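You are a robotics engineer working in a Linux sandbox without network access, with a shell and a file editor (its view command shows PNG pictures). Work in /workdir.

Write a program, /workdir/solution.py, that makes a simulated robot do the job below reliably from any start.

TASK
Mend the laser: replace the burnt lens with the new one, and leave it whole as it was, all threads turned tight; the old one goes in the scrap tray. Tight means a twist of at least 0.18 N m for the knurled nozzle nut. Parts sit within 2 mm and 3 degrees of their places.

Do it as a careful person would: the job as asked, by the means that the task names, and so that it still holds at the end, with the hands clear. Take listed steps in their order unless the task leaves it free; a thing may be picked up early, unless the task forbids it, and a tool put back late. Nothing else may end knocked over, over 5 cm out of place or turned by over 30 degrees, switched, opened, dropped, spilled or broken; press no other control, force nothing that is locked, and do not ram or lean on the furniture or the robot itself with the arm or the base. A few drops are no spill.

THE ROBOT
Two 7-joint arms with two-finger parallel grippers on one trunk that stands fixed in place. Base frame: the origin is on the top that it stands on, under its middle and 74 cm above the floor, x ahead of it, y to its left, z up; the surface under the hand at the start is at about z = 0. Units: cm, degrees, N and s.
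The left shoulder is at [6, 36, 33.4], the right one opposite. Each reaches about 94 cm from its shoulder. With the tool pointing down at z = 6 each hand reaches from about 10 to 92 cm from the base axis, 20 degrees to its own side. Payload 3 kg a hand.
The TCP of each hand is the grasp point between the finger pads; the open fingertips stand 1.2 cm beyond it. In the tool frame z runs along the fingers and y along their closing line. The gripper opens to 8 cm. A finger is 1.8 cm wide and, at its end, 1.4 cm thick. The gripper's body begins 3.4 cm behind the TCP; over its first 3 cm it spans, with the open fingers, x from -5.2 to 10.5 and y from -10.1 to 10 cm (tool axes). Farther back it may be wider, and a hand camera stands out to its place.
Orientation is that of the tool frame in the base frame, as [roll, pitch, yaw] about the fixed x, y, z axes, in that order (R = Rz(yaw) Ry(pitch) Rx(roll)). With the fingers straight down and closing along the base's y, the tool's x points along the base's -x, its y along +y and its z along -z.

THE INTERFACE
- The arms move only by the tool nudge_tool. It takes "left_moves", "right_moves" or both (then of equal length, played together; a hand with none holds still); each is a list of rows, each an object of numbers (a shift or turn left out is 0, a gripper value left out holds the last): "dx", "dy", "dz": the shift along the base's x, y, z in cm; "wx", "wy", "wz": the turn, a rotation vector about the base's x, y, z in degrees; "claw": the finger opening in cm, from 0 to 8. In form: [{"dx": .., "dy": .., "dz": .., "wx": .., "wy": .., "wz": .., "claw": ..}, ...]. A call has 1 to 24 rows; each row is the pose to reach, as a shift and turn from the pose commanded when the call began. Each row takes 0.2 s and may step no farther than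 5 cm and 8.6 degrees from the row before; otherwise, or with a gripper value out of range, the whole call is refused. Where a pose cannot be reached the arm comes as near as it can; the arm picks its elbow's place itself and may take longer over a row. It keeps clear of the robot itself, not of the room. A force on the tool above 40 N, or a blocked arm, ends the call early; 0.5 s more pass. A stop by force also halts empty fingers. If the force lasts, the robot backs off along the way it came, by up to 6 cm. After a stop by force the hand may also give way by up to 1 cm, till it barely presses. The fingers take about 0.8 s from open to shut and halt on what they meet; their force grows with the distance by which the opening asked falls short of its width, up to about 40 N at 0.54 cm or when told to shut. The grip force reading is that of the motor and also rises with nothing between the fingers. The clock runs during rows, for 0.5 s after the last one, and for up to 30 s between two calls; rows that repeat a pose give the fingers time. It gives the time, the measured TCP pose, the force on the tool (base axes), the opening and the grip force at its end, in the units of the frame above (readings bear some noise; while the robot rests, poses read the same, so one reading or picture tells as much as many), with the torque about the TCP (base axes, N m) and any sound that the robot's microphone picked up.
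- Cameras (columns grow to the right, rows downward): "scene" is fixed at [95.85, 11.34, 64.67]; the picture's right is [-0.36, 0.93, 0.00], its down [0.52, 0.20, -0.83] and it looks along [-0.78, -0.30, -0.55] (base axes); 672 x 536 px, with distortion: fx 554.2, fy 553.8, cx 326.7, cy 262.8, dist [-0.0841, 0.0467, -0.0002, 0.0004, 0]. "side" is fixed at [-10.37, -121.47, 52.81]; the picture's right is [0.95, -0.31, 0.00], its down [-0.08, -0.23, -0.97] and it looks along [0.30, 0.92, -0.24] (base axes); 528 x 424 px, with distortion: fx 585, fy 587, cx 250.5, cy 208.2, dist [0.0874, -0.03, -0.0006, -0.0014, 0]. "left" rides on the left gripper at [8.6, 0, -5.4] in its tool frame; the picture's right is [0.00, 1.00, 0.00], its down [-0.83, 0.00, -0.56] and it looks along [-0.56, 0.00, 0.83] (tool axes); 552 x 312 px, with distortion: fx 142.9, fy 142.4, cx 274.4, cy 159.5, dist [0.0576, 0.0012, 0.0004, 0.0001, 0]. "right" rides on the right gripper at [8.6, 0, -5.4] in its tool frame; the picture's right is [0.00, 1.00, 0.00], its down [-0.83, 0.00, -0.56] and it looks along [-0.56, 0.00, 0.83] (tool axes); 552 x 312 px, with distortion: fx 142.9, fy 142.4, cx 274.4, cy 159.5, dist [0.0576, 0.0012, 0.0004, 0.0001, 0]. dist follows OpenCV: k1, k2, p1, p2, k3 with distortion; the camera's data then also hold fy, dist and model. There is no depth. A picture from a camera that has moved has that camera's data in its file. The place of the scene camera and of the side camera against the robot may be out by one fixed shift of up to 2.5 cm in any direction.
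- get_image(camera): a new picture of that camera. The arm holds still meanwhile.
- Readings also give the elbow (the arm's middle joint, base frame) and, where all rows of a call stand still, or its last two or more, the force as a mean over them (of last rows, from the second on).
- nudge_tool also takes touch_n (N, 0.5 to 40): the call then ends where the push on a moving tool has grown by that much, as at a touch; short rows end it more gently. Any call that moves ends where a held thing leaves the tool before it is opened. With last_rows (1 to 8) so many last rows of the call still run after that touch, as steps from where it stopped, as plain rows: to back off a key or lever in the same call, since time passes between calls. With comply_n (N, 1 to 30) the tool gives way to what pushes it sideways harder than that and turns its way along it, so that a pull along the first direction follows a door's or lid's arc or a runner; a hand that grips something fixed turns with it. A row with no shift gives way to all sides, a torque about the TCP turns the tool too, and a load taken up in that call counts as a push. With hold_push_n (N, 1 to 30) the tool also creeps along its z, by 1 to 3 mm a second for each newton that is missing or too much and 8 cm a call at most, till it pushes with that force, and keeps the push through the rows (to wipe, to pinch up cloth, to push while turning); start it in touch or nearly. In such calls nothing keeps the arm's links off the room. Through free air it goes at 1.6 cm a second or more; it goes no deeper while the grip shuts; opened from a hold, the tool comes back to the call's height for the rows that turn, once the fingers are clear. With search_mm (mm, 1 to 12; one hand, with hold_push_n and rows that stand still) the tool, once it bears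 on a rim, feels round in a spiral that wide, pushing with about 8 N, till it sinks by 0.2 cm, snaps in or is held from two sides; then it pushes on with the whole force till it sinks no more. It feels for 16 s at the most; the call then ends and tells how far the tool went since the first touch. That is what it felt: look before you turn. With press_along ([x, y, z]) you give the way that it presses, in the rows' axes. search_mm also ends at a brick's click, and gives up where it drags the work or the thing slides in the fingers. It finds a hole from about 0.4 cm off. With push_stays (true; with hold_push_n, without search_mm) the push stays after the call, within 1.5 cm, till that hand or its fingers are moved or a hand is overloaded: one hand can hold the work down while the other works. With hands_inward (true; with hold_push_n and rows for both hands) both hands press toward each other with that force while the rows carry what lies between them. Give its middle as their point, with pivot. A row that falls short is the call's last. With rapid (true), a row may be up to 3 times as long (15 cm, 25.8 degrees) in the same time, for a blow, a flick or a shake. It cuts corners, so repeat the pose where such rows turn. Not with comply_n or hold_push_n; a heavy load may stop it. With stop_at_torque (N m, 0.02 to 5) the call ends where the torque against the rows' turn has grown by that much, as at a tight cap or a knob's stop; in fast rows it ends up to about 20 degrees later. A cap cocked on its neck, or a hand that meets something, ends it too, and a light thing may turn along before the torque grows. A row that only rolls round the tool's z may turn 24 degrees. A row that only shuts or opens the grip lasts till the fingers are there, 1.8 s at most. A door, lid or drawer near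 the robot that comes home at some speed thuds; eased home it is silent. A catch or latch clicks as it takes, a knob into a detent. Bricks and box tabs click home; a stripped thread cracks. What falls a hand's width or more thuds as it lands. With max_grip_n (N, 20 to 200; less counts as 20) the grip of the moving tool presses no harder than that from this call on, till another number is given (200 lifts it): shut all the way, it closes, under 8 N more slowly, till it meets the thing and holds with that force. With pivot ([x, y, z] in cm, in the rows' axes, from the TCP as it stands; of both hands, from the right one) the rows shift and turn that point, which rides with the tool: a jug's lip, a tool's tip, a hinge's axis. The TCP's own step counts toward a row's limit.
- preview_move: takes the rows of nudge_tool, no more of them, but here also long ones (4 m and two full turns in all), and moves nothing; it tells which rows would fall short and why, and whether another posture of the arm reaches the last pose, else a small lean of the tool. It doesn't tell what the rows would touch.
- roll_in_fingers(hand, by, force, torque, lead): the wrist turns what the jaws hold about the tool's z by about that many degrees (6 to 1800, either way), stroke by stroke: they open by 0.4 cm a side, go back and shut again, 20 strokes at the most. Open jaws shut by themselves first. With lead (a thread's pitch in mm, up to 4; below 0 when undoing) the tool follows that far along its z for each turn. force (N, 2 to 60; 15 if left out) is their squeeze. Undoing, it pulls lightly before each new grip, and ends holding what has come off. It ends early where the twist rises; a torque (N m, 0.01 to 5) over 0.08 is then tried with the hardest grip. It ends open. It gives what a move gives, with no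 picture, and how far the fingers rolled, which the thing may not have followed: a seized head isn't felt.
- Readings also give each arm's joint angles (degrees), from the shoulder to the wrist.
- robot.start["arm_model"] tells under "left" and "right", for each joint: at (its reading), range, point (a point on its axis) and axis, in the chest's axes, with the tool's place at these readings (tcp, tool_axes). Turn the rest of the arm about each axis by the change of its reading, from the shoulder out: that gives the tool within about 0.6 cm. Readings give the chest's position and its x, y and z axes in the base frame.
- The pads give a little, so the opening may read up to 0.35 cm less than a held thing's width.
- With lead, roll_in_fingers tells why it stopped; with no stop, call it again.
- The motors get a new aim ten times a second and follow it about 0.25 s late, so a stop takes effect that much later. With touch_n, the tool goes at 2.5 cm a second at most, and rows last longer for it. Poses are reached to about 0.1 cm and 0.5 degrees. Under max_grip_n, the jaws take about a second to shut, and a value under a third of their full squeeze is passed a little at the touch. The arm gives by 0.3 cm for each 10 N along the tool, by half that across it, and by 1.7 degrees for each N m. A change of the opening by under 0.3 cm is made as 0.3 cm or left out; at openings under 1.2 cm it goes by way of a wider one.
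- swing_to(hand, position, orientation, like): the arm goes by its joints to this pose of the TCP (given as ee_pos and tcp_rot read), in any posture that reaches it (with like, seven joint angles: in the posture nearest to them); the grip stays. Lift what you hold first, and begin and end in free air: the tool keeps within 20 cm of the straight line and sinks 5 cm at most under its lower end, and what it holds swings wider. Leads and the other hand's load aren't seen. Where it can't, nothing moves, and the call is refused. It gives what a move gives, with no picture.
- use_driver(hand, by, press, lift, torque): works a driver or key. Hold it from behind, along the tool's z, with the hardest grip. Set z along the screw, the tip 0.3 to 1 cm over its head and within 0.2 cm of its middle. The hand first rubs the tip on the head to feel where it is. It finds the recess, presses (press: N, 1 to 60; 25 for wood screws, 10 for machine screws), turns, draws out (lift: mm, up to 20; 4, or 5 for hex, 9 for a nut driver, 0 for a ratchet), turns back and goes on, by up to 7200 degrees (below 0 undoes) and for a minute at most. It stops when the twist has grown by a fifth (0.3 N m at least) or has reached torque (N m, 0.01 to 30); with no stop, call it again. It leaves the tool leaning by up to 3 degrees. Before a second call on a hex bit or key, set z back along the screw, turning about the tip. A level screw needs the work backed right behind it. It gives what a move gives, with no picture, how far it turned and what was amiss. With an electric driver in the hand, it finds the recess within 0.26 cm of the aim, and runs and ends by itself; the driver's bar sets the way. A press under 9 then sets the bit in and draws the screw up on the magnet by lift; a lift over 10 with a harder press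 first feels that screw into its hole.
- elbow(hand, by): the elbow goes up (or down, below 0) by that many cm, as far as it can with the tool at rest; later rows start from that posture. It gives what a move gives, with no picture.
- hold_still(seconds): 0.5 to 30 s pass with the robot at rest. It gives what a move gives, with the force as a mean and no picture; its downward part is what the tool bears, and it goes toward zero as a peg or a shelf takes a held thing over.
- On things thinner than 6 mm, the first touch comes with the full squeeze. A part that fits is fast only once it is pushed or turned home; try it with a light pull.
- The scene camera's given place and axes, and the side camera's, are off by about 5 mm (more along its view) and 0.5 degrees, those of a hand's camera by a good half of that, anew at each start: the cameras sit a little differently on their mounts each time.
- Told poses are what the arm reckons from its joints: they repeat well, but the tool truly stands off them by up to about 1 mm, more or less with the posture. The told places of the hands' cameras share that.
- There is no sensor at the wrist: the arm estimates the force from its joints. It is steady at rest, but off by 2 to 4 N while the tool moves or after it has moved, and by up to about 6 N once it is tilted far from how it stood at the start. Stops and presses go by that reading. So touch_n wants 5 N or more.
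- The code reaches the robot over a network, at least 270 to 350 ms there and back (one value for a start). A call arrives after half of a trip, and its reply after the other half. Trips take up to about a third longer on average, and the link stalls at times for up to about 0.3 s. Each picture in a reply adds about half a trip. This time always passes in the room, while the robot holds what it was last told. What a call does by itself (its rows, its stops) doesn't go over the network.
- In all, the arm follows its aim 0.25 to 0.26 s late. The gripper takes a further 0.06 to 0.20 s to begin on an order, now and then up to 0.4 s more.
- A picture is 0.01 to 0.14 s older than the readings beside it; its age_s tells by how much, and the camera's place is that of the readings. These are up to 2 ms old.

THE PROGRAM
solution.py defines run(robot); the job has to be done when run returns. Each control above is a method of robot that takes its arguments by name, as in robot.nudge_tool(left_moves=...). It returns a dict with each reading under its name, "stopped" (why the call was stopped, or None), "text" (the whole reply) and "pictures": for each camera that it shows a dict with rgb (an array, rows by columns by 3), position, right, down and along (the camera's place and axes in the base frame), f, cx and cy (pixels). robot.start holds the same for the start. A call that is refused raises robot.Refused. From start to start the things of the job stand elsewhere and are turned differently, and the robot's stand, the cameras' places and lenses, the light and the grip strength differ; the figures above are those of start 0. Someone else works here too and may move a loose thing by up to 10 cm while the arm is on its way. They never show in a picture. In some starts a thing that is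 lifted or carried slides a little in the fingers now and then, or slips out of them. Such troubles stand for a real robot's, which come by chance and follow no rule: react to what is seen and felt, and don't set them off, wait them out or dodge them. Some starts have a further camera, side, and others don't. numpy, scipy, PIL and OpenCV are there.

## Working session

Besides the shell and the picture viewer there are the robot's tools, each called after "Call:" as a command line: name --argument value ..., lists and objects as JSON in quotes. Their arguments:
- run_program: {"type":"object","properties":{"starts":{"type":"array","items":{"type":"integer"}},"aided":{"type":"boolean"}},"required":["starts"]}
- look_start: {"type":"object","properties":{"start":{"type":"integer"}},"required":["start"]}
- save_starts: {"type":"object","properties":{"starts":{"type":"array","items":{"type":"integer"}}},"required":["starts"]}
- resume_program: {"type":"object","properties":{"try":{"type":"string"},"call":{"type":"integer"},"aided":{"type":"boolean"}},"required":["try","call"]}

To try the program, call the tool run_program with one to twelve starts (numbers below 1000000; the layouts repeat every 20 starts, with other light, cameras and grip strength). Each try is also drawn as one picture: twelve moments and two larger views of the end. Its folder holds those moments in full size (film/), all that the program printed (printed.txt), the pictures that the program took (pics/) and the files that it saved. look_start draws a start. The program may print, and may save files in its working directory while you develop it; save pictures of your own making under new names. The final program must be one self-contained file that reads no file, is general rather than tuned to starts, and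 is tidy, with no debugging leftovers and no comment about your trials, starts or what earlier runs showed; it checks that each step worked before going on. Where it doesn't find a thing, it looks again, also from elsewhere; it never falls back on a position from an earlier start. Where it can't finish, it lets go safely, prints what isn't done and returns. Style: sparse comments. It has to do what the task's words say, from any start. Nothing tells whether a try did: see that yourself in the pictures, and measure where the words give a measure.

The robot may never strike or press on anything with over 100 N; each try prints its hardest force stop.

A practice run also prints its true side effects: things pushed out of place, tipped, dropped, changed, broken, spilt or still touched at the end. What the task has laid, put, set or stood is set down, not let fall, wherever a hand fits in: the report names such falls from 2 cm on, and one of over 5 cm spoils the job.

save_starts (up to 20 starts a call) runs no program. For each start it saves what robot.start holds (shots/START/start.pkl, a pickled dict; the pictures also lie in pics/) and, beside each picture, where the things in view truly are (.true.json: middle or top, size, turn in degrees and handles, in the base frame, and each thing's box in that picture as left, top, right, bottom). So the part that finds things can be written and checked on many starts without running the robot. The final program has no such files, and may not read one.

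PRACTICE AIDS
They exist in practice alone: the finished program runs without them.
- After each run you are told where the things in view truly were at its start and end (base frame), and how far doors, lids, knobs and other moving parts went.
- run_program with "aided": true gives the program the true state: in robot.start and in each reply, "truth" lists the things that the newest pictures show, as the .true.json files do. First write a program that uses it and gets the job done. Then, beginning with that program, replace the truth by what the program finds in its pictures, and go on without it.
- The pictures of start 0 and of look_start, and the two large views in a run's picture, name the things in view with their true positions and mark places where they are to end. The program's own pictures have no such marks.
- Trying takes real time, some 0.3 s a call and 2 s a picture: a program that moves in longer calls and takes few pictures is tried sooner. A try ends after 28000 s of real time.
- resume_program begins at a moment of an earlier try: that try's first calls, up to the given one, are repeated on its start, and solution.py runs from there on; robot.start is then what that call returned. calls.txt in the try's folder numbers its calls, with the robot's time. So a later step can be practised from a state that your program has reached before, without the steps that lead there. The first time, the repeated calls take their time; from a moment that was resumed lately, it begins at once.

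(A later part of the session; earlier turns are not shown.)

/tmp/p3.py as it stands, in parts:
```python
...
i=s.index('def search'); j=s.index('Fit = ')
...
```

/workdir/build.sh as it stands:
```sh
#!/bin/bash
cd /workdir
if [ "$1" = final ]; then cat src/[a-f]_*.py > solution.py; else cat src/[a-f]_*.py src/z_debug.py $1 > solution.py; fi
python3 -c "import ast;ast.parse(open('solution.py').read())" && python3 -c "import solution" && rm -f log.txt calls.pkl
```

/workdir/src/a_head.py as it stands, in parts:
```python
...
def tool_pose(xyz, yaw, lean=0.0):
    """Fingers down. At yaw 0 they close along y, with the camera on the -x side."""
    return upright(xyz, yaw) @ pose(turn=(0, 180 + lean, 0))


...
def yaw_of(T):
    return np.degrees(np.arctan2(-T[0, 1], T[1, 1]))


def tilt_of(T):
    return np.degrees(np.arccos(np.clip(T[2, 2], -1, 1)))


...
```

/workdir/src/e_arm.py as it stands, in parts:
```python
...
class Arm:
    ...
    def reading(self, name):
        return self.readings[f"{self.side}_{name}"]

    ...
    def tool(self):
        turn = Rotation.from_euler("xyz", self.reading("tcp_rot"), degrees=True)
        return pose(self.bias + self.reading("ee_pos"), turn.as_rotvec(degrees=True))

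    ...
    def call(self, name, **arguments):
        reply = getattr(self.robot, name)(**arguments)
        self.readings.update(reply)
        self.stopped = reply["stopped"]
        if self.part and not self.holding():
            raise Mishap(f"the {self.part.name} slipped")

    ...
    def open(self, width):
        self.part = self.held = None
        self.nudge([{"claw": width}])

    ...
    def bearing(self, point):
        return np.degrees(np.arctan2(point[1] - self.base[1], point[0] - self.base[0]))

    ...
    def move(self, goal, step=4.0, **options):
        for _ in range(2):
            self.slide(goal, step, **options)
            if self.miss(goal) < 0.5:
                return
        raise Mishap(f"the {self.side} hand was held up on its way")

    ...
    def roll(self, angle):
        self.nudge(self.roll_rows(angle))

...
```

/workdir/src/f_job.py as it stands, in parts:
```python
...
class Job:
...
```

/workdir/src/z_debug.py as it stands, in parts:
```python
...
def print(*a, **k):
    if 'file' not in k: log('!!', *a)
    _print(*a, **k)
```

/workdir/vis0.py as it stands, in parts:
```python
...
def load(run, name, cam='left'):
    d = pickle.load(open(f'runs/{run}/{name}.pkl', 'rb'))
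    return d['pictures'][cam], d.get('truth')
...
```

```bash
cd /workdir; cat src/c_vision.py src/z_debug.py
```

```text
# ---------------------------------------------------------------- seeing

def ramp(v, zero, one):
    return np.clip((v - zero) / (one - zero), 0, 1)


def camera_pose(picture):
    T = np.eye(4)
    T[:3] = np.array([picture[k] for k in ("right", "down", "along", "position")]).T
    return T


class Camera:
    """A hand camera: its told place on the tool, the error of that, and the table's colour in it."""

    def __init__(self, mount):
        self.mount = mount
        self.error = np.zeros(6)
        self.table = None


class View:
    def __init__(self, picture, camera, opening):
        self.camera, self.opening = camera, opening
        self.told = camera_pose(picture)
        self.tool = self.told @ inv(camera.mount)
        self.focal = np.array([picture["f"], picture.get("fy", picture["f"])])
        self.centre = np.array([picture["cx"], picture["cy"]])
        self.dist = picture.get("dist", np.zeros(5))
        self.rgb = cv2.GaussianBlur(picture["rgb"].astype(np.float32), (0, 0), 0.7)
        self.size = np.array(self.rgb.shape[1::-1])
        self.open = self._unhidden()
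        self.colours = self._colours()

    def frame(self):
        return self.told @ pose(self.camera.error[:3], self.camera.error[3:])

    def project(self, points):
        c = apply(inv(self.frame()), points)
        x, y = np.moveaxis(c[..., :2] / np.maximum(c[..., 2:], 1e-3), -1, 0).clip(-4, 4)
        k1, k2, p1, p2, k3 = self.dist
        r2 = x * x + y * y
        g = 1 + r2 * (k1 + r2 * (k2 + r2 * k3))
        u = x * g + 2 * p1 * x * y + p2 * (r2 + 2 * x * x)
        v = y * g + 2 * p2 * x * y + p1 * (r2 + 2 * y * y)
        return np.where(c[..., 2:] > 0.5, np.stack([u, v], -1) * self.focal + self.centre, -99)

    def sample(self, image, points):
        """The image's values at these points, and which of them are in sight."""
        uv = np.rint(self.project(points)).astype(int)
        u, v = np.moveaxis(np.clip(uv, 0, self.size - 1), -1, 0)
        return image[v, u], self.open[v, u]

    def _unhidden(self):
        mask = np.zeros(self.rgb.shape[:2], np.uint8)
        mask[3:int(0.87 * self.size[1]), 3:-3] = 1
        for box in fingers(self.opening):
            corners = self.project(apply(self.tool, grid(*zip(box.lo, box.hi))))
            cv2.fillConvexPoly(mask, cv2.convexHull(np.rint(corners).astype(np.int32)), 0)
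        return cv2.erode(mask, np.ones((5, 5), np.uint8)) > 0

    def _colours(self):
        """Soft colour classes, taken relative to the table top."""
        log = np.log(self.rgb + 6)
        f = np.dstack([log[..., 0] - log[..., 1], log[..., 2] - log[..., 1], log[..., 1]])
        if self.camera.table is None:
            values, seen = self.sample(f, grid(np.arange(5, 50, 1.5), np.arange(-35, 35, 1.5), 0))
            close = norm(values[seen, None, :2] - values[seen, :2], axis=-1) < 0.08
            self.camera.table = np.median(values[seen][close[close.sum(1).argmax()]], axis=0)
        alike = self.open & (norm((f - self.camera.table)[..., :2], axis=-1) < 0.13)
        table = np.median(f[alike], axis=0) if alike.mean() > 0.05 else self.camera.table
        red, blue, light = np.moveaxis(f - table, -1, 0)
        grey = ramp(red, 0.08, 0.2) * ramp(red, 0.8, 0.6) * ramp(abs(blue + 0.02), 0.28, 0.18)
        colours = {
            "table": ramp(abs(red), 0.19, 0.11) * ramp(abs(blue), 0.13, 0.07)
            * ramp(light, -1.2, -0.8) * ramp(light, 0.45, 0.3),
            "steel": grey * ramp(light, -0.45, -0.05),
            "dim": ramp(light, 0.1, -0.5),
            "black": ramp(light, -0.45, -0.8) * ramp(red, 0.6, 0.45) * ramp(blue, 0.3, 0.18),
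            "glass": ramp(blue - 0.15 * red, 0.04, 0.1) * ramp(blue, 0.4, 0.25) * ramp(light, -0.7, -0.4),
            "soot": ramp(red, 0.3, 0.4) * ramp(red, 1.0, 0.8) * ramp(blue, -0.035, -0.08)
            * ramp(light, 0.3, 0.0),
            "blue": ramp(blue, 0.25, 0.45),
            "red": ramp(red, 0.9, 1.2) * ramp(blue, -0.3, -0.15),
            "copper": ramp(red, 0.35, 0.5) * ramp(blue, -0.1, -0.22) * ramp(blue, -0.9, -0.7),
            "yellow": ramp(blue, -0.2, -0.5),
        }
        return {**colours, **{"not " + name: 1 - image for name, image in colours.items()}}

    def nearest_edges(self, uv, normal, reach):
        """Offsets along the normals to the most telling edge, and its weight."""
        steps = np.arange(-reach - 1, reach + 1.01, 0.5)
        at = (uv[:, None] + steps[:, None] * normal[:, None]).astype(np.float32)
        profile = cv2.remap(self.rgb, at[..., 0], at[..., 1], cv2.INTER_CUBIC,
                            borderMode=cv2.BORDER_REPLICATE)
        g = norm(profile[:, 2:] - profile[:, :-2], axis=-1)
        peaks = (g[:, 1:-1] >= g[:, :-2]) & (g[:, 1:-1] > g[:, 2:])
        merit = peaks * np.sqrt(g[:, 1:-1]) * np.exp(-(steps[2:-2] / reach) ** 2)
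        k, rows = merit.argmax(1), np.arange(len(uv))
        a, b, c = g[rows, k], g[rows, k + 1], g[rows, k + 2]
        offset = steps[k + 2] + 0.25 * (c - a) / np.maximum(2 * b - a - c, 1e-3)
        return offset.clip(-reach, reach), peaks[rows, k] * ramp(b, 3, 20)


def likeness(views, look, centres, yaw=0.0):
    """How well the pictures match a look placed at each centre, from 0 to 1."""
    scores = []
    for colour, points in look:
        P = centres[:, None] + apply(upright((0, 0, 0), yaw), points)
        total, count = 0.0, 0.0
        for view in views:
            values, seen = view.sample(view.colours[colour], P)
            total, count = total + (values * seen).mean(1), count + seen.mean(1)
        scores.append(total / np.maximum(count, 0.75))
    return np.prod(np.array(scores) + 0.02, axis=0) ** (1 / len(scores))


def search(views, kind, around, radius):
    """The best upright pose of the head or the tray near a point, and its likeness."""
    offsets = np.arange(-radius, radius + 0.01, 0.4)
    centres = grid(around[0] + offsets, around[1] + offsets, 0)
    colour, points = kind.look[0]
    centres = centres[np.argsort(-likeness(views, [(colour, points[::2])], centres))[:1200]]
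    turns = np.arange(0, 360, 4)
    scores = np.array([likeness(views, kind.look, centres, yaw) for yaw in turns])
    i, j = np.nonzero(scores >= scores.max() - 0.02)
    best = np.unravel_index(scores.argmax(), scores.shape)
    near = (norm(centres[j] - centres[best[1]], axis=1) < 2) & (abs(i - best[0]) < 4)
    return upright(centres[j[near]].mean(0), turns[i[near]].mean()), scores.max()


def patches(views, kind, centres):
    """Where among centres a part of this kind seems to lie, the likeliest place first."""
    scores = likeness(views, kind.look, centres) if views else np.zeros(0)
    while scores.max(initial=0) > 0.45:
        apart = norm(centres - centres[scores.argmax()], axis=1)
        yield centres[(apart < 1.5) & (scores > scores.max() - 0.05)].mean(0)
        scores[apart < 4] = 0


def visible_outline(view, pieces, T, others):
    """Outline points and tangents, in the frame T, of pieces given as (kind, pose in T)."""
    eye = view.frame()[:3, 3]
    points, tangents = [], []
    for kind, place in pieces:
        fallen = tilt_of(T @ place) > 25
        for solid in kind.solids:
            for P, D in solid.outline(apply(inv(T @ place), eye), ALL_EDGES if fallen else solid.edges):
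                points.append(apply(place, P))
                tangents.append(D @ place[:3, :3].T)
    points, tangents = np.vstack(points), np.vstack(tangents)
    P = apply(T, points)
    seen = view.sample(view.open, P)[1]
    rays = (eye - P) / norm(eye - P, axis=1, keepdims=True)
    marched = P[:, None] + np.r_[0.15:2:0.15, 2:18:0.4][:, None] * rays[:, None]
    for kind, place in [(k, T @ p) for k, p in pieces] + list(others):
        Q = apply(inv(place), marched)
        lo, hi = Q.min(0), Q.max(0)
        for solid in kind.solids:
            steps = np.all((hi > solid.lo) & (lo < solid.hi), axis=1)
            seen &= ~solid.contains(Q[:, steps], -0.02).any(1)
    return points[seen], tangents[seen]


Fit = namedtuple("Fit", "pose support")
ON_TABLE, LOOSE = (1, 1, 1e-3, 1e-3, 1e-3, 10), (1, 1, 1, 20, 20, 20)


def fit(views, pieces, start, slack=ON_TABLE, others=(), calibrate=False, reaches=(5, 3, 2, 1.5, 1.5)):
    """Move a model until its outline lies on the pictures' edges.

    slack gives the expected error of start along and about its own axes. With calibrate the
    camera's mounting error is solved for as well.
    """
    camera = views[0].camera
    spread = np.r_[slack, (0.3, 0.3, 0.3, 0.4, 0.4, 0.4) if calibrate else ()]
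    x = np.r_[np.zeros(6), camera.error if calibrate else ()]

    def placed(x):
        if calibrate:
            camera.error = x[6:]
        return start @ pose(x[:3], x[3:6])

    for reach in reaches:
        T, matches = placed(x), []
        for view in views:
            P, D = visible_outline(view, pieces, T, others)
            if len(P):
                uv = view.project(apply(T, P))
                normal = (view.project(apply(T, P + 0.02 * D)) - uv)[:, ::-1] * (1, -1)
                normal /= norm(normal, axis=1, keepdims=True) + 1e-9
                offset, weight = view.nearest_edges(uv, normal, reach)
                matches.append((view, P, normal, uv + offset[:, None] * normal, weight))
        if sum(len(m[1]) for m in matches) < 12:
            return Fit(start, 0.0)
        weight = np.concatenate([m[4] for m in matches])

        def misses(x):
            T = placed(x)
            return np.concatenate([((view.project(apply(T, P)) - edge) * normal).sum(1)
                                   for view, P, normal, edge, _ in matches])

        r = misses(x)
        J = np.array([misses(x + 1e-3 * e) - r for e in np.eye(len(x))]).T / 1e-3
        step = np.zeros(len(x))
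        for _ in range(8):
            w = weight / (1 + ((r + J @ step) / (0.3 * reach)) ** 2)
            H = J.T @ (J * w[:, None]) + np.diag(spread ** -2.0)
            step = -np.linalg.solve(H, J.T @ (w * r) + x / spread ** 2)
        x = x + step
    return Fit(placed(x), np.mean((abs(misses(x)) < 0.8) & (weight > 0.1)))


def fit_lying(views, kind, centre, things):
    """The pose of a part that lies near centre, any way up, on the table or on things."""
    points = skin(kind.solids, 0.5)

    def attempt(place, start, slack, **options):
        frame, support = fit(views, [(kind, place)], start, slack, **options)
        P = apply(frame @ place, points)
        gap = min(P[:, 2].min(), distance_to(things, P).min())
        merit = support - 0.6 * np.clip(abs(gap) - 0.2, 0, 0.5) + 0.08 * (slack is ON_TABLE)
        return merit, support, place, frame, slack

    rough = []
    for tilt in kind.tilts:
        place = pose(turn=(0, tilt, 0)) @ pose((0, 0, -kind.waist))
        lying = np.r_[centre[:2], -apply(place, points)[:, 2].min()]
        symmetric = kind.round and tilt % 180 == 0
        starts = [(centre + (0, 0, dz), LOOSE) for dz in ((-1, 0, 1) if symmetric else (0,))]
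        starts += [(lying, ON_TABLE)] * bool(centre[2] < 5)
        for yaw in [0] if symmetric else np.arange(0, 360, 45 if kind.round else 22.5):
            rough += [attempt(place, upright(at, yaw), slack, reaches=(7, 5, 3, 2)) for at, slack in starts]
    fine = [attempt(*a[2:], others=things, reaches=(3, 2, 1.5, 1.5))
            for a in sorted(rough, key=lambda a: a[0])[-6:]]
    _, support, place, frame, _ = max(fine, key=lambda a: a[0])
    return Fit(frame @ place, support)




# ======== development wrapper
import pickle, time, traceback, sys
np.set_printoptions(precision=2, suppress=True, linewidth=200)
LOG = open('log.txt', 'w'); CALLS = open('calls.pkl', 'wb'); STATE = {'n': 0, 'truth': None, 'clock': 0, 'k': 0}
def log(*a):
    print(f"[{STATE['clock']:.0f}|{STATE['k']}]", *a, file=LOG, flush=True)
def where():
    f = sys._getframe(2); out = []
    while f and len(out) < 3:
        if f.f_code.co_name not in ('nudge', 'slide', 'call', '_call', 'g', '<lambda>'): out.append(f.f_code.co_name)
        f = f.f_back
    return '<'.join(out)
_c0 = Arm.call
def _call(self, name, **kw):
    w = where(); before = (self.tool, self.reading('joint angles'))
    try: _c0(self, name, **kw)
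    finally:
        pickle.dump((self.side, name, kw, before, self.tool, self.reading('joint angles'), self.reading('elbow'), self.stopped), CALLS); CALLS.flush()
        STATE['k'] += 1
        r = self.readings; STATE['clock'] = r['clock']; T = self.tool
        extra = [l for l in r['text'].split('\n') if not l.startswith(('left_', 'right_', 'left j', 'right j', 'chest', 'clock', 'stopped', 'head pan', 'stops so far'))]
        log('  ', self.side[0], w, T[:3, 3], 'yaw %.1f tilt %.1f' % (wrap(yaw_of(T)), 180 - tilt_of(T)), 'F', self.reading('contact_force'), 'Tz', self.reading('wrist_torque')[2], 'w', self.opening, 'g', self.reading('gripper_force'), 'q1,3,7', *[round(self.reading('joint angles')[i]) for i in (0, 2, 6)], 'el', np.round(self.reading('elbow')).astype(int), (self.stopped or '').split('; the commanded')[0][:110], extra or '')
Arm.call = _call
_cf = Arm.can_follow
def can_follow(self, w):
    ok = _cf(self, w); STATE['k'] += 1
    log('   preview', self.side[0], w[-1][:3, 3], 'yaw %.0f tilt %.0f' % (wrap(yaw_of(w[-1])), 180 - tilt_of(w[-1])), ok); return ok
Arm.can_follow = can_follow
def look(self):
    reply = self.robot.get_image(camera=self.side); STATE['k'] += 1
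    p = reply['pictures'][self.side]; STATE['n'] += 1; STATE['truth'] = reply.get('truth')
    pickle.dump(dict(picture=p, tool=self.tool, mount=self.camera.mount.copy(), side=self.side, parts=[(q.pose, q.fitted) for q in STATE['job'].parts], tag=STATE.get('tag'), opening=self.opening, error=self.camera.error, table=self.camera.table, held=self.held, truth=reply.get('truth'), part=self.part and self.part.name, where=where(), head=STATE['job'].head), open(f"v{STATE['n']:03d}.pkl", 'wb'))
    self.learn_bias(np.array(p['position']))
    T = camera_pose(p) @ inv(self.camera.mount)
    log('look', STATE['n'], where(), 'lag', T[:3, 3] - self.tool[:3, 3], *[f'true held {apply(inv(T), c)} tilt {ti}' for c, _, ti in (tru(self.part.name) if self.part else []) if norm(apply(inv(T), c)) < 4])
    return View(p, self.camera, self.opening)
Arm.look = look
def tru(name):
    key = {'nozzle nut': 'knurled nozzle nut', 'new lens': 'lens'}.get(name, name)
    return [(t['centre'], t['yaw'], t['tilt']) for t in (STATE['truth'] or []) if t['name'] == key and 'centre' in t] or ''
_fit = fit
def fit(views, pieces, start, *a, **k):
    f = _fit(views, pieces, start, *a, **k); d = inv(start) @ f.pose; w = where()
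    if not w.startswith(('attempt', '<listcomp><follow', 'follow')):
        log('   fit', w, 'at', (f.pose @ pieces[0][1])[:3, 3], 'd', d[:3, 3], turn_between(np.eye(4), d), 'support %.2f' % f.support, *(['cam', views[0].camera.error] if k.get('calibrate') else []))
    return f
_fl = fit_lying
def fit_lying(views, kind, centre, things):
    f = _fl(views, kind, centre, things); log('   lying', centre, '->', apply(f.pose, (0, 0, kind.height / 2)), 'tilt %.0f support %.2f' % (tilt_of(f.pose), f.support)); return f
_search = search
def search(*a, **k):
    T, s = _search(*a, **k); log('   search', T[:3, 3], 'yaw %.0f score %.2f' % (yaw_of(T), s)); return T, s
def spy(name):
    f = getattr(Job, name)
    def g(self, *a, **k):
        part = next((x for x in a if isinstance(x, Part)), None); nm = part.name if part else ''
        if name in ('transfer', 'recover', 'hunt', 'relay'): log('==', name, nm)
        t = time.process_time(); r = f(self, *a, **k)
        if name in ('measure_grip', 'follow', 'is_seated', 'examine'):
            log('->', name, nm, r, *(['held', self.arm.held[:3, 3], 'tilt %.1f' % (180 - tilt_of(self.arm.held))] if name == 'measure_grip' else [part.pose[:3, 3]] if part.pose is not None else []), tru(nm))
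        if name.startswith('plan'): log('->', name, nm, r is not None, 'cpu %.1f' % (time.process_time() - t))
        return r
    setattr(Job, name, g)
for n_ in ('transfer', 'recover', 'hunt', 'relay', 'measure_grip', 'follow', 'examine', 'is_seated', 'plan_pick', 'plan_spot', 'plan_discard'): spy(n_)
_init = Job.__init__
def init(self, robot): _init(self, robot); STATE['job'] = self
Job.__init__ = init
_print = print
def print(*a, **k):
    if 'file' not in k: log('!!', *a)
    _print(*a, **k)
```

```bash
cd /workdir; cat ik.py dev.py /tmp/sh.sh /tmp/q1.py; ls runs | tail -30
```

```text
import numpy as np,pickle
from scipy.spatial.transform import Rotation as Rot
from scipy.optimize import least_squares
from lib0 import down
d=pickle.load(open('shots/0/start.pkl','rb'))
def fk(side,q):
    m=d['arm_model'][side]; p=np.array(m['tcp']); A=np.array(m['tool_axes']).T
    for i in range(6,-1,-1):
        R=Rot.from_rotvec(np.array(m['axis'][i])*(q[i]-m['at'][i]),degrees=True).as_matrix()
        c=np.array(m['point'][i]); p=c+R@(p-c); A=R@A
    return p+[0,0,33.4],A
def ik(side,p,R,q0=None):
    m=d['arm_model'][side]; rg=np.array(m['range'])
    def f(q):
        P,A=fk(side,q); return np.r_[P-p,Rot.from_matrix(A@R.as_matrix().T).as_rotvec()*20,(q[2])*0.0005]
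    r=least_squares(f,m['at'],bounds=(rg[:,0],rg[:,1]))
    return r.x.round(0),np.abs(r.fun[:6]).max().round(2)
if __name__=='__main__':
  for z in (2,8,16,25):
    print(z,[(r,)+tuple(ik('left',np.array([6+r,36,z]),down(-90))[0][[1,3,5]])+(ik('left',np.array([6+r,36,z]),down(-90))[1],) for r in (20,24,27,29,31,75,80)])
import sys,pickle,glob,time,json
src=''.join(open(f).read() for f in sorted(glob.glob('/workdir/src/[a-d]_*.py')))
exec(src)
np.set_printoptions(precision=3,suppress=True,linewidth=200)
MOUNT=np.eye(4); a_=np.arctan2(0.56,0.8285)
MOUNT[:3]=np.array([[0,1,0],[-np.cos(a_),0,-np.sin(a_)],[-np.sin(a_),0,np.cos(a_)],[8.6,0,-5.4]]).T
def mkview(run,name,cam,opening=8.0,side='left'):
    d=pickle.load(open(f'/workdir/runs/{run}/{name}.pkl','rb')); p=d['pictures'][side]
    T=np.eye(4); T[:3]=np.array([p[k] for k in ("right","down","along","position")]).T
    v=View(p,cam,T@inv(MOUNT),opening); v.truth=d.get('truth'); v.raw=p['rgb']; return v
def overlay(v,pieces,T,others=(),sc=4,pad=14,box=None):
    P,D=visible_outline(v,pieces,T,others); uv=v.project(apply(T,P))
    lo=np.maximum(uv.min(0)-pad,0).astype(int); hi=np.minimum(uv.max(0)+pad,v.size).astype(int)
    if box is not None: lo,hi=np.array(box[:2]),np.array(box[2:])
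    im=v.raw[lo[1]:hi[1],lo[0]:hi[0],::-1].copy()
    im[~v.open[lo[1]:hi[1],lo[0]:hi[0]],2]+=20
    im=cv2.resize(im,None,fx=sc,fy=sc,interpolation=cv2.INTER_CUBIC)
    for u in (uv-lo+0.5)*sc-0.5: cv2.circle(im,tuple(np.rint(u).astype(int)),1,(0,0,255),-1)
    return im
def tile(ims,cols,out='/workdir/v/m.png'):
    h=max(i.shape[0] for i in ims); w=max(i.shape[1] for i in ims)
    ims=[np.pad(i,((0,h-i.shape[0]),(0,w-i.shape[1]),(0,0))) for i in ims]
    while len(ims)%cols: ims.append(ims[0]*0)
    cv2.imwrite(out,np.vstack([np.hstack(ims[k:k+cols]) for k in range(0,len(ims),cols)]))
def lv(run,n,cam=None):
    d=pickle.load(open(f'/workdir/runs/{run}/v{n:03d}.pkl','rb'))
    if cam is None:
        cam=Camera(d.get('mount',MOUNT)); cam.error=np.array(d['error']); cam.table=d['table']
    v=View(d['picture'],cam,d['opening']); v.raw=d['picture']['rgb']; v.d=d; v.truth=d['truth']; return v
def show(vs,cols=2,sc=1.5,box=None):
    ims=[]
    for v in vs:
        im=v.raw[...,::-1]
        if box: im=im[box[1]:box[3],box[0]:box[2]]
        ims.append(cv2.resize(np.ascontiguousarray(im),None,fx=sc,fy=sc,interpolation=cv2.INTER_CUBIC))
    tile(ims,cols)
import os
KINDS=[NUT,NUT,PLATE,RING,BURNT,LENS]; NAMES=['knurled nozzle nut']*2+['gas nozzle','pressure ring','burnt lens','lens']
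def cases(pattern='016_start*'):
    out=[]
    for run in sorted(glob.glob('/workdir/runs/'+pattern)):
        run=os.path.basename(run); C={}
        for f in sorted(glob.glob(f'/workdir/runs/{run}/v*.pkl')):
            d=pickle.load(open(f,'rb'))
            if d.get('tag'):
                c=C.setdefault(d['tag'][0],dict(run=run,idx=d['tag'][0],drop=[],over=[],close=[]))
                c[d['tag'][1]].append(int(f[-7:-4])); c['head']=d['head']
                if d['tag'][1]=='close':
                    c['parts']=d['parts']; p=d['parts'][c['idx']][0][:3,3]+(0,0,KINDS[c['idx']].height/2)
                    ts=[t for t in d['truth'] if t['name']==NAMES[c['idx']]]
                    if ts and 'centre' not in c:
                        t=min(ts,key=lambda t:norm(t['centre']-p)); c['centre']=np.array(t['centre']); c['tilt']=t['tilt']
        out+=[c for c in C.values() if 'centre' in c]
    return out
def crop(v,p,r=3.8,size=150):
    uv=v.project(p); h=int(np.clip(r*v.focal[0]/apply(inv(v.frame()),p)[2],8,80)); u=np.rint(uv).astype(int)
    im=np.pad(v.raw[...,::-1],((200,200),(200,200),(0,0)))[u[1]+200-h:u[1]+200+h,u[0]+200-h:u[0]+200+h]
    return cv2.resize(np.ascontiguousarray(im),(size,size),interpolation=cv2.INTER_CUBIC) if im.size else np.zeros((size,size,3),np.uint8)
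#!/bin/bash
# run, first line, last line
sed -n "$2,$3p" /workdir/runs/$1/log.txt | sed -e 's/ Tz [-0-9.]*//' -e 's/ g [0-9.]* / /' -e 's/(the readings are from.*//' -e 's/stopped in row/row/' -e 's/the force on the tool//' | cut -c1-${4:-215}
import pickle,sys,numpy as np
np.set_printoptions(precision=0,suppress=True,linewidth=200)
def calls(run):
    f=open(f'/workdir/runs/{run}/calls.pkl','rb'); out=[]
    while True:
        try: out.append(pickle.load(f))
        except EOFError: return out
if __name__=='__main__':
    import cv2
    runs=sys.argv[1:]; H=130; img=np.full((H*len(runs),1400,3),255,np.uint8)
    for r,run in enumerate(runs):
        C=[c for c in calls(run) if c[0]=='left']; y0=r*H+H//2
        cv2.line(img,(0,y0),(1400,y0),(200,200,200)); cv2.line(img,(0,r*H),(1400,r*H),(0,0,0))
        for f,col in ((lambda c:c[5][2]*0.5,(0,0,255)),(lambda c:c[5][1],(0,160,0)),(lambda c:(c[6][1]-36)*2,(255,0,0))):
            cv2.polylines(img,[np.array([(4*i,y0-f(c)) for i,c in enumerate(C)]).astype(np.int32)],False,col)
        cv2.putText(img,run+' max el y %.0f'%max(c[6][1] for c in C),(5,r*H+14),0,0.45,(0,0,0))
    cv2.imwrite('/workdir/v/m.png',img)
014_start4
015_start16
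015_start4
016_start1
016_start10
016_start14
016_start17
016_start2
016_start5
016_start6
016_start7
016_start8
016_start9
017_start1
017_start3
017_start4
018_start4
019_start1
020_start0
020_start11
020_start12
020_start13
020_start15
020_start16
020_start18
020_start19
020_start2
020_start4
020_start5
020_start9
```

```bash
cd /workdir; /tmp/sh.sh 020_start4 255 345 230; python3 - <<'E'
import pickle,numpy as np
np.set_printoptions(precision=2,suppress=True,linewidth=200)
d=pickle.load(open('shots/0/start.pkl','rb'))
for k,v in d['arm_model']['left'].items(): print(k,np.array(v) if not isinstance(v,str) else v)
print([k for k in d])
E
```

```text
[465|224]    r close<grip<pick_up [37.78  0.03  1.97] yaw -0.1 tilt 0.1 F [-0.3, 0.8, 0.2] w 5.03 q1,3,7 32 13 65 el [ 24 -23  58]  
[467|225]    r move<pick_up<transfer [37.82  0.01  4.9 ] yaw -0.1 tilt 0.1 F [0.4, 0.7, -1.8] w 5.03 q1,3,7 30 16 62 el [ 22 -24  59]  
[467|226]    preview r [20.81 19.2   2.37] yaw 15 tilt 0 True
[467|226] -> plan_discard  True cpu 0.2
[469|227]    r move<travel<discard [37.8  -0.03  6.99] yaw -0.1 tilt 0.1 F [0.4, 1.3, -1.3] w 5.03 q1,3,7 28 18 61 el [ 21 -25  60]  
[472|228]    r move<travel<discard [20.79 19.27  6.9 ] yaw 15.0 tilt 0.3 F [-0.1, 0.7, -0.5] w 5.03 q1,3,7 52 22 75 el [ 18 -16  56]  
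[474|229]    r move<travel<discard [20.79 19.24  6.38] yaw 15.0 tilt 0.4 F [1.0, 1.0, 0.2] w 5.03 q1,3,7 52 21 76 el [ 18 -16  56]  
[474|230] look 35 look<discard<transfer lag [-0.03  0.01  0.  ] true held [-0.24 -0.01  1.07] tilt 0
[474|230]    search [20.27 18.8   0.  ] yaw -0 score 0.75
[477|231]    r move<set_down<discard [20.82 19.15  3.8 ] yaw 15.0 tilt 0.3 F [-0.5, -0.5, -0.1] w 5.03 q1,3,7 53 20 76 el [ 18 -15  55]  
[480|232]    r lower<set_down<discard [20.84 19.2   2.37] yaw 15.0 tilt 0.2 F [0.3, 2.0, 1.9] w 5.03 q1,3,7 54 19 77 el [ 19 -14  54] row 12 (right hand):  changed by as much as was asked 
[481|233]    r open<set_down<discard [20.84 19.19  2.36] yaw 15.0 tilt 0.2 F [0.4, 1.7, 1.7] w 5.92 q1,3,7 54 19 77 el [ 19 -14  54]  
[483|234]    r move<set_down<discard [20.85 19.16  6.85] yaw 15.0 tilt 0.2 F [0.4, 0.2, -0.5] w 5.92 q1,3,7 52 22 75 el [ 18 -16  56]  
[483|235] look 36 look<follow<discard lag [-0.02  0.01  0.01]
[483|235] -> follow burnt lens True [20.82 19.07  0.4 ] [([21.1, 19.3, 1.4], 5.0, 0)]
[483|235] == transfer new lens
[486|236]    r move<rise_to<use [20.81 19.16 16.99] yaw 15.0 tilt 0.1 F [0.7, 1.1, -1.0] w 5.92 q1,3,7 48 28 69 el [ 15 -21  61]  
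[488|237]    r move<rise_to<use [20.83 19.15 32.09] yaw 15.0 tilt 0.1 F [-0.7, 1.7, -0.5] w 5.92 q1,3,7 45 31 62 el [ 10 -26  64]  
[493|238]    r move<use<transfer [ 44.04 -46.63  45.27] yaw -25.3 tilt 0.1 F [0.2, 0.5, -1.1] w 5.92 q1,3,7 3 -15 17 el [ -3 -39  65]  
[495|239]    r move<use<transfer [ 35.99 -55.91  47.87] yaw -33.6 tilt 0.2 F [0.6, 1.6, -0.3] w 5.92 q1,3,7 -5 -20 13 el [ -8 -38  63]  
[495|240]    preview l [  4.6  -20.49   1.97] yaw -110 tilt 0 False
[495|241]    preview l [  4.6  -20.49   1.97] yaw -80 tilt 0 False
[495|242]    preview l [  4.78 -20.18   1.83] yaw -120 tilt 22 True
[495|242] -> plan_pick new lens True cpu 0.5
[499|243]    l move<travel<pick_up [51.04 23.   49.21] yaw -19.7 tilt 2.2 F [-1.4, 0.0, -0.3] w 6.71 q1,3,7 47 -26 4 el [ 6 41 66] row 4 (left hand): the arm was blocked ['the left forearm leant on something, up to 44 N']
[500|244]    l move<travel<pick_up [48.12 20.14 46.45] yaw -26.3 tilt 3.2 F [-2.0, -0.1, -0.7] w 6.71 q1,3,7 48 -23 3 el [ 4 43 65] row 3 (left hand): the arm was blocked (forearm on something outside) ['the left forearm leant on 
[500|244] !! the left hand was held up on its way; trying again
[500|244] == recover new lens
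[501|245]    l open<recover<transfer [48.14 20.15 46.46] yaw -26.3 tilt 3.2 F [-2.0, -0.2, -0.6] w 6.71 q1,3,7 48 -23 3 el [ 4 43 65]  
[503|246]    l recover<transfer<run [48.09 20.14 50.47] yaw -26.3 tilt 3.2 F [0.4, 0.0, 0.7] w 6.71 q1,3,7 48 -22 2 el [ 5 42 65]  
[503|246] == hunt new lens
[503|247]    preview l [  4.6  -20.49  30.  ] yaw -46 tilt 0 False
[503|248]    preview l [34.1  -2.91 40.  ] yaw -9 tilt 0 True
[506|249]    l move<overviews<hunt [34.1  -2.93 40.02] yaw -8.9 tilt 0.2 F [0.5, -1.6, 0.6] w 6.71 q1,3,7 56 -2 46 el [ 6 36 66]  
[506|250] look 37 look<overviews<hunt lag [-0.01  0.02 -0.03]
[509|251]    l roll<overviews<hunt [34.07 -2.93 40.02] yaw 170.5 tilt 0.2 F [-1.2, 0.6, 0.5] w 6.71 q1,3,7 73 -18 -132 el [ 8 37 66]  
[509|252] look 38 look<overviews<hunt lag [ 0.04 -0.02 -0.02]
[509|253]    preview l [37.73 31.95  7.95] yaw -172 tilt 0 True
[516|254]    l move<travel<close_views [36.38 18.29 20.54] yaw -32.8 tilt 0.4 F [-0.7, -0.5, 1.9] w 6.71 q1,3,7 38 -9 0 el [ 3 40 66]  
[519|255]    l move<travel<close_views [37.75 32.02  7.95] yaw 68.3 tilt 0.1 F [-1.1, 0.0, -0.9] w 6.71 q1,3,7 12 -5 75 el [14 35 65]  
[519|256] look 39 look<close_views<examine lag [-0.06 -0.   -0.  ]
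[522|257]    l roll<close_views<examine [37.81 31.93  7.93] yaw -51.7 tilt 0.1 F [-0.5, -1.0, 0.3] w 6.71 q1,3,7 11 -4 -45 el [14 35 65]  
[522|258] look 40 look<close_views<examine lag [-0.02  0.03 -0.01]
[525|259]    l roll<close_views<examine [37.8  31.92  7.93] yaw -172.3 tilt 0.1 F [-2.4, -1.4, -0.8] w 6.71 q1,3,7 9 -2 -166 el [14 35 65]  
[525|260] look 41 look<close_views<examine lag [-0.04 -0.   -0.01]
[525|260] -> examine new lens False [  4.6  -20.49  -0.  ] [([4.7, -20.3, 1.0], 161.0, 0)]
[525|261]    preview l [37.35 42.36  7.95] yaw -154 tilt 0 True
[531|262]    l move<travel<close_views [37.49 38.33  7.9 ] yaw -14.6 tilt 0.2 F [-1.8, -1.6, 0.2] w 6.71 q1,3,7 2 -6 -20 el [14 37 65]  
[535|263]    l move<travel<close_views [37.38 42.44  7.89] yaw 87.1 tilt 0.2 F [-1.1, -1.3, 0.4] w 6.71 q1,3,7 -2 -9 75 el [14 38 65]  
[535|264] look 42 look<close_views<examine lag [-0.02 -0.02  0.01]
[537|265]    l roll<close_views<examine [37.33 42.41  7.88] yaw -33.2 tilt 0.2 F [0.2, -0.3, -0.7] w 6.71 q1,3,7 -3 -9 -44 el [14 38 65]  
[537|266] look 43 look<close_views<examine lag [0.03 0.01 0.08]
[540|267]    l roll<close_views<examine [37.33 42.36  7.99] yaw -153.6 tilt 0.4 F [-0.7, -0.5, -0.6] w 6.71 q1,3,7 -3 -9 -164 el [14 38 65]  
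[540|268] look 44 look<close_views<examine lag [-0.02 -0.03 -0.01]
[540|268] -> examine new lens False [  4.6  -20.49  -0.  ] [([4.7, -20.3, 1.0], 161.0, 0)]
[540|269]    preview l [ 20.24 -10.77  15.  ] yaw 122 tilt 0 True
[543|270]    l move<travel<close_views [37.31 42.43  9.95] yaw -153.0 tilt 0.4 F [-0.9, 0.1, 0.6] w 6.71 q1,3,7 -4 -9 -162 el [11 38 66]  
[548|271]    l move<travel<close_views [ 20.21 -10.8   15.01] yaw 2.3 tilt 0.5 F [-1.3, -0.1, -0.4] w 6.71 q1,3,7 43 30 82 el [12 25 64]  
[549|272]    l move<travel<close_views [ 20.25 -10.78  15.01] yaw 2.0 tilt 0.3 F [-1.2, -0.1, -0.8] w 6.71 q1,3,7 42 30 81 el [12 25 64]  
[549|273] look 45 look<close_views<examine lag [-0.02  0.02 -0.  ]
[551|274]    l roll<close_views<examine [ 20.27 -10.8   14.98] yaw -118.2 tilt 0.4 F [-1.3, 0.0, -1.6] w 6.71 q1,3,7 32 40 -37 el [13 25 63]  
[551|275] look 46 look<close_views<examine lag [ 0.02 -0.04 -0.02]
[554|276]    l roll<close_views<examine [ 20.2  -10.75  14.97] yaw 121.5 tilt 0.2 F [-1.4, -1.0, 0.0] w 6.71 q1,3,7 13 58 -150 el [16 26 63]  
[554|277] look 47 look<close_views<examine lag [ 0.02 -0.05  0.04]
[554|277] -> examine new lens False [  4.6  -20.49  -0.  ] [([4.7, -20.3, 1.0], 161.0, 0)]
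[556|278]    l move<rise_to<overviews [ 20.22 -10.78  17.01] yaw 122.0 tilt 0.2 F [-1.2, 0.2, -0.1] w 6.71 q1,3,7 10 62 -153 el [14 27 64]  
[558|279]    l move<rise_to<overviews [ 20.18 -10.77  30.04] yaw 122.0 tilt 0.2 F [-1.3, -0.9, -1.1] w 6.71 q1,3,7 10 61 -178 el [ 0 30 65]  
[558|280]    preview l [ 24. -14.  32.] yaw -25 tilt 0 True
[564|281]    l move<overviews<hunt [ 23.1  -13.21  31.44] yaw -80.1 tilt 0.1 F [-0.6, -0.9, -0.1] w 6.71 q1,3,7 -21 80 -41 el [-10  21  58]  
[566|282]    l move<overviews<hunt [ 24.07 -13.99  31.93] yaw -25.2 tilt 0.1 F [-0.9, 0.2, -0.6] w 6.71 q1,3,7 -27 79 9 el [-12  18  54]  
[568|283]    l lift_elbow<overviews<hunt [ 24.08 -13.99  31.93] yaw -25.2 tilt 0.3 F [-0.7, -1.2, 0.7] w 6.71 q1,3,7 -13 80 34 el [ 2 27 65]  ['left hand out of reach, approached as far as the arm can: row 1']
[568|284] look 48 look<overviews<hunt lag [0.01 0.01 0.02]
[571|285]    l roll<overviews<hunt [ 24.06 -13.96  31.93] yaw 154.5 tilt 0.1 F [-0.3, -0.2, 0.5] w 6.71 q1,3,7 12 57 -138 el [ 7 29 65]  
[571|286] look 49 look<overviews<hunt lag [-0.04 -0.09  0.02]
[571|287]    preview l [  4.25 -15.75   7.95] yaw 103 tilt 0 False
[571|288]    preview l [  0.71 -17.21   7.95] yaw 99 tilt 0 False
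[571|289]    preview l [  7.79 -17.21   7.95] yaw 107 tilt 0 False
[571|290]    preview l [ 11.32 -13.68   9.45] yaw 111 tilt 0 True
[578|291]    l move<travel<close_views [ 13.89 -13.78  13.97] yaw -47.8 tilt 0.2 F [0.3, 0.1, 0.4] w 6.71 q1,3,7 35 44 47 el [14 23 62]  
[581|292]    l move<travel<close_views [ 11.31 -13.76   9.45] yaw -8.6 tilt 0.1 F [0.2, 0.1, 0.3] w 6.71 q1,3,7 49 32 92 el [14 20 61]  
[581|293] look 50 look<close_views<examine lag [ 0.01  0.02 -0.02]
[583|294]    l roll<close_views<examine [ 11.34 -13.76   9.52] yaw -129.0 tilt 0.1 F [-0.7, -0.8, 0.8] w 6.71 q1,3,7 27 53 -15 el [21 21 58]  
[583|295] look 51 look<close_views<examine lag [ 0.02 -0.03  0.01]
[586|296]    l roll<close_views<examine [ 11.34 -13.74   9.49] yaw 111.1 tilt 0.2 F [-1.5, 0.6, -0.4] w 6.71 q1,3,7 13 68 -123 el [28 23 53]  
[586|297] look 52 look<close_views<examine lag [-0.05 -0.04  0.01]
[586|297]    lying [  4.   -21.25   0.95] -> [  4.24 -20.9    0.95] tilt 0 support 0.35
[586|297] -> examine new lens False [  4.6  -20.49  -0.  ] [([4.7, -20.3, 1.0], 161.0, 0)]
[586|298]    preview l [18.8   6.68  7.95] yaw 129 tilt 0 True
[590|299]    l move<travel<close_views [ 11.28 -13.73  13.92] yaw 111.5 tilt 0.1 F [-1.5, 0.6, 0.1] w 6.71 q1,3,7 8 75 -126 el [28 25 55]  
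[595|300]    l move<travel<close_views [15.92 -1.33 13.97] yaw -92.6 tilt 0.2 F [-1.0, -1.0, -1.4] w 6.71 q1,3,7 -38 107 2 el [15 33 65]  
[599|301]    l move<travel<close_views [18.9   6.73 13.96] yaw 8.7 tilt 0.1 F [-1.5, -1.8, -1.0] w 6.71 q1,3,7 -76 134 96 el [13 40 65]  
at [ 12.97  -7.89  20.91 122.29   3.09  65.17  32.44]
range [[-164.  164.]
 [ -99.   99.]
 [-164.  164.]
 [   6.  174.]
 [-164.  164.]
 [ -33.  179.]
 [-209.  119.]]
point [[ 6.   36.    0.  ]
 [ 6.   36.    0.  ]
 [ 1.77 36.97 31.3 ]
 [ 8.55 32.39 32.36]
 [40.65 11.49 23.68]
 [40.65 11.49 23.68]
 [48.08  6.79 12.97]]
axis [[ 0.    0.   -1.  ]
 [ 0.22  0.97  0.  ]
 [ 0.13 -0.03 -0.99]
 [ 0.55  0.83  0.05]
 [-0.77  0.49  0.42]
 [ 0.54  0.84  0.  ]
 [ 0.   -0.    1.  ]]
slides [False False False False False False False]
tcp [48.07  6.79  2.97]
tool_axes [[-1. -0.  0.]
 [-0.  1.  0.]
 [-0.  0. -1.]]
['stopped', 'text', 'clock', 'left_ee_pos', 'left_tcp_rot', 'left_contact_force', 'left_wrist_torque', 'left_grip_width', 'left_gripper_force', 'left_joint angles', 'left_elbow', 'right_ee_pos', 'right_tcp_rot', 'right_contact_force', 'right_wrist_torque', 'right_grip_width', 'right_gripper_force', 'right_joint angles', 'right_elbow', 'chest position', 'chest axes', 'pictures', 'arm_model']
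```

```bash
cd /workdir; ls runs/020_start4 | grep -v '^v' ; ls runs/020_start4/film shots/4 shots/4/pics; tail -20 runs/020_start4/printed.txt; cat shots/4/pics/*scene*.true.json | head -80
```

```text
calls.pkl
calls.txt
film
film.png
log.txt
pics
printed.txt
solution.py
runs/020_start4/film:
00_0s.png
01_41s.png
02_63s.png
03_98s.png
04_146s.png
05_191s.png
06_270s.png
07_337s.png
08_467s.png
09_647s.png
10_720s.png
11_815s.png

shots/4:
pics
start.pkl

shots/4/pics:
000_left.json
000_left.png
000_left.true.json
000_right.json
000_right.png
000_right.true.json
000_scene.json
000_scene.png
000_scene.true.json
000_side.json
000_side.png
000_side.true.json
the left hand was held up on its way; trying again
the left hand was held up on its way; trying again
the left hand was held up on its way; trying again
the left hand was held up on its way; trying again
the left hand was held up on its way; trying again
the left hand was held up on its way; trying again
the left hand was held up on its way; trying again
the left hand was held up on its way; trying again
the left hand was held up on its way; trying again
the left hand was held up on its way; trying again
the left hand was held up on its way; trying again
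the left hand was held up on its way; trying again
the left hand was held up on its way; trying again
the left hand was held up on its way; trying again
Stopped: the new lens could not be handled. Not done: fit the new lens; fit the pressure ring; fit the gas nozzle; fit the nozzle nut; fit the nozzle nut; check the head
{"time_s": 0.0, "things": [{"name": "lens", "centre": [4.7, -20.3, 1.0], "size": [5.2, 5.2, 1.9], "yaw": 161.0, "tilt": 0, "foot_top_z": [0.0, 1.9], "box": [288, 282, 312, 304]}, {"name": "pressure ring", "centre": [21.0, -11.0, 8.1], "size": [5.2, 5.2, 1.7], "yaw": -90.0, "tilt": 0, "foot_top_z": [7.3, 9.0], "box": [337, 321, 357, 325]}, {"name": "gas nozzle", "centre": [21.0, -11.0, 12.0], "size": [13.8, 5.4, 6.0], "yaw": -90.0, "tilt": 0, "foot_top_z": [9.0, 15.0], "box": [311, 285, 384, 321]}, {"name": "knurled nozzle nut", "centre": [21.0, -5.5, 10.6], "size": [2.6, 2.6, 1.6], "yaw": -90.0, "tilt": 0, "foot_top_z": [9.8, 11.4], "box": [368, 298, 383, 310]}, {"name": "knurled nozzle nut", "centre": [21.0, -16.5, 10.6], "size": [2.6, 2.6, 1.6], "yaw": -90.0, "tilt": 0, "foot_top_z": [9.8, 11.4], "box": [311, 298, 325, 311]}, {"name": "burnt lens", "centre": [21.0, -11.0, 6.9], "size": [5.2, 5.2, 1.9], "yaw": -90.0, "tilt": 0, "foot_top_z": [6.0, 7.9], "box": [333, 321, 360, 331]}, {"name": "scrap tray", "top": [21.0, 19.0, 0.4], "size": [12.0, 10.0], "yaw": -90.0}, {"name": "leaflet", "centre": [52.7, 0.3, 13.3], "size": [42.0, 19.3, 26.5], "yaw": -102.0, "tilt": 0, "foot_top_z": [0.0, 26.5], "box": [283, 367, 598, 544]}]}
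```

```bash
cd /workdir; python3 - <<'E'
import cv2,numpy as np
a=cv2.imread('shots/4/pics/000_scene.png'); b=cv2.imread('shots/4/pics/000_side.png'); c=cv2.imread('runs/020_start4/film/09_647s.png'); d=cv2.imread('shots/4/pics/000_left.png')
print(a.shape,b.shape,c.shape)
H=540
r=lambda i:cv2.resize(i,(int(i.shape[1]*H/i.shape[0]),H))
t=np.hstack([r(a),r(b)]); u=np.hstack([r(c),r(d)])
W=max(t.shape[1],u.shape[1]); p=lambda i:np.pad(i,((0,0),(0,W-i.shape[1]),(0,0)))
cv2.imwrite('v/m.png',np.vstack([p(t),p(u)]))
E
```

```text
(536, 672, 3) (424, 528, 3) (400, 640, 3)
```

View /workdir/v/m.png

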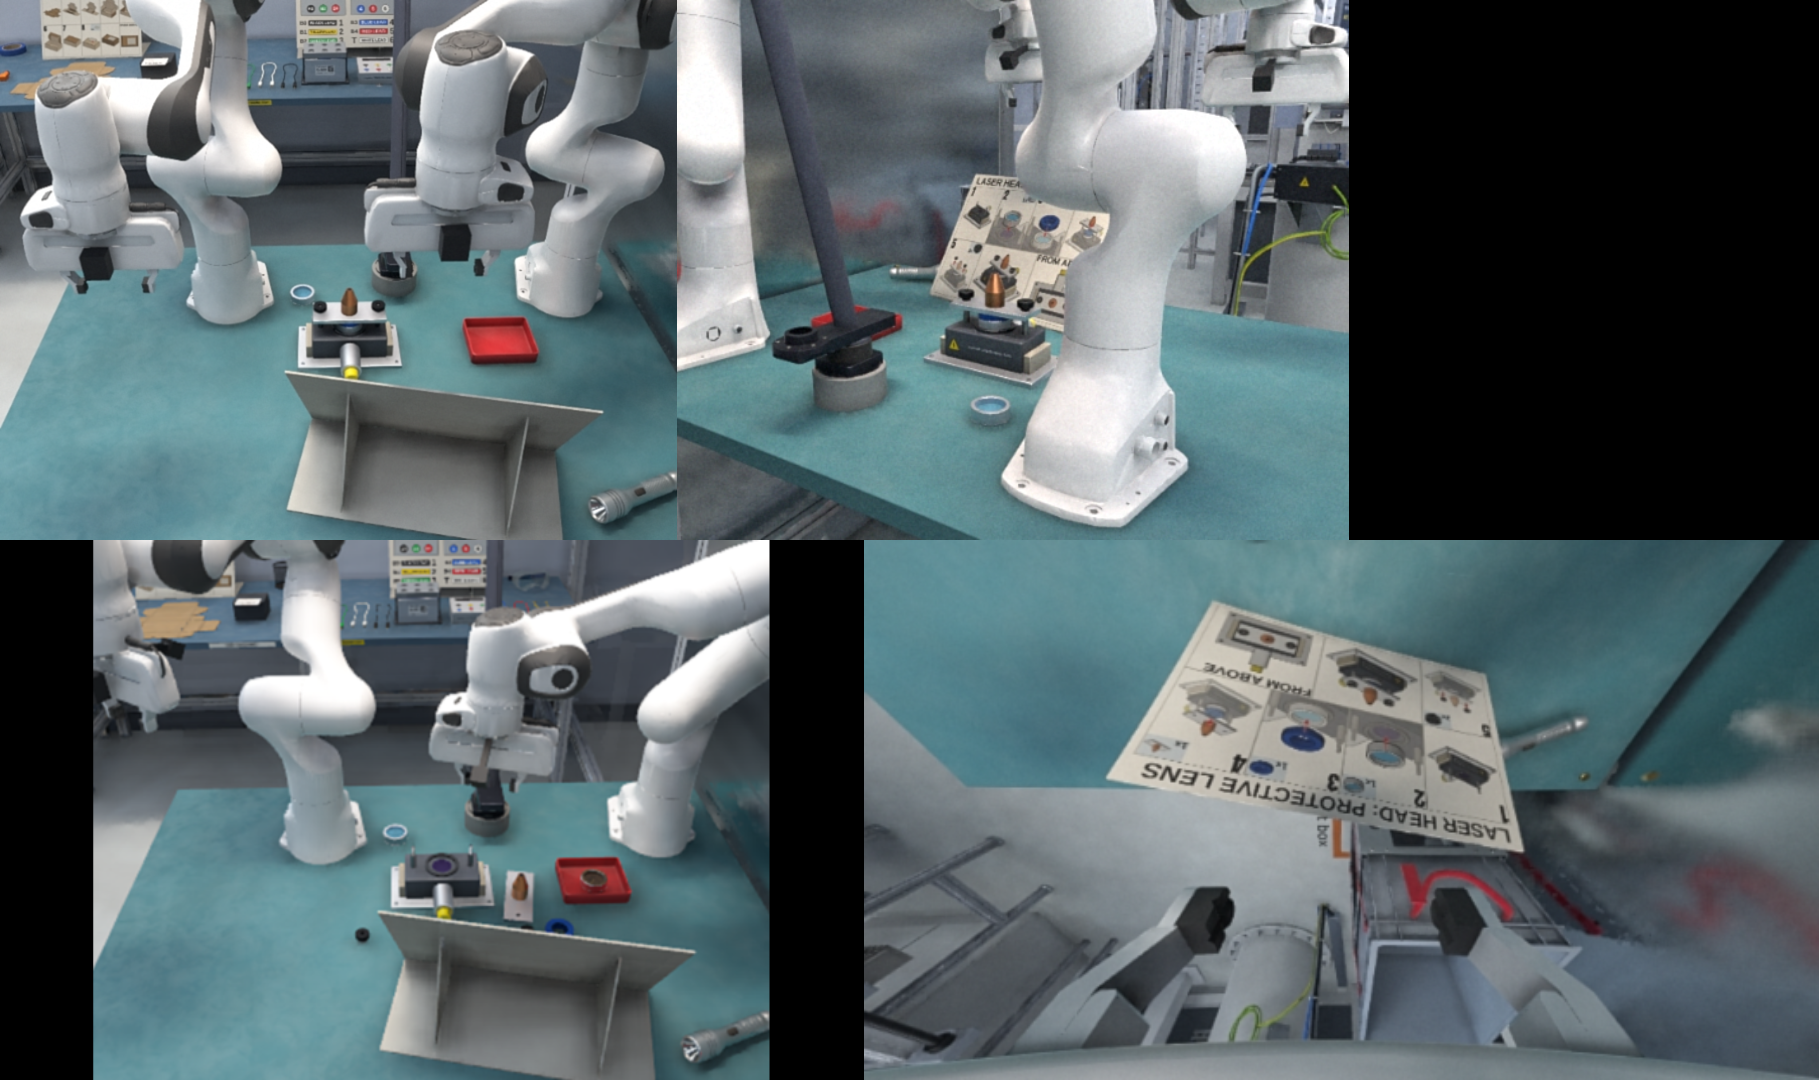

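```bash
cd /workdir; cat > x5.py <<'E'


def run(robot):
    job = Job(robot); arm = job.arms[0]; job.arm = arm
    def st(tag):
        print(tag, round(arm.readings['clock'],1), arm.tool[:3,3], 'yaw %.1f tilt %.1f'%(yaw_of(arm.tool),180-tilt_of(arm.tool)), np.round(arm.reading('joint angles')), arm.reading('elbow'), arm.stopped, [l for l in arm.readings['text'].split('\n') if not l.startswith(('left_', 'right_', 'left j', 'right j', 'chest', 'clock', 'stopped', 'head pan', 'stops so far'))])
    def swing(q3):
        q=np.array(arm.reading('joint angles')); q[0]+=q[2]-q3; q[2]=q3
        arm.call('swing_to',hand='left',position=list(arm.reading('ee_pos')),orientation=list(arm.reading('tcp_rot')),like=q.tolist()); st('swing %d'%q3)
    st('start')
    swing(0); swing(0)
    for place in ((34,-3,30),(22,-12,22),(38,14,22)):
        arm.move(tool_pose(place, arm.bearing(place)+45)); st('moved')
        swing(0)
        arm.roll(-140); st('rolled')
        swing(0)
        swing(40); swing(80); swing(0)
        arm.roll(140); st('rolled')
        arm.call('elbow',hand='left',by=30); st('elbow')
        arm.call('elbow',hand='left',by=30); st('elbow')
E
./build.sh x5.py
```

```text
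(no output)
```

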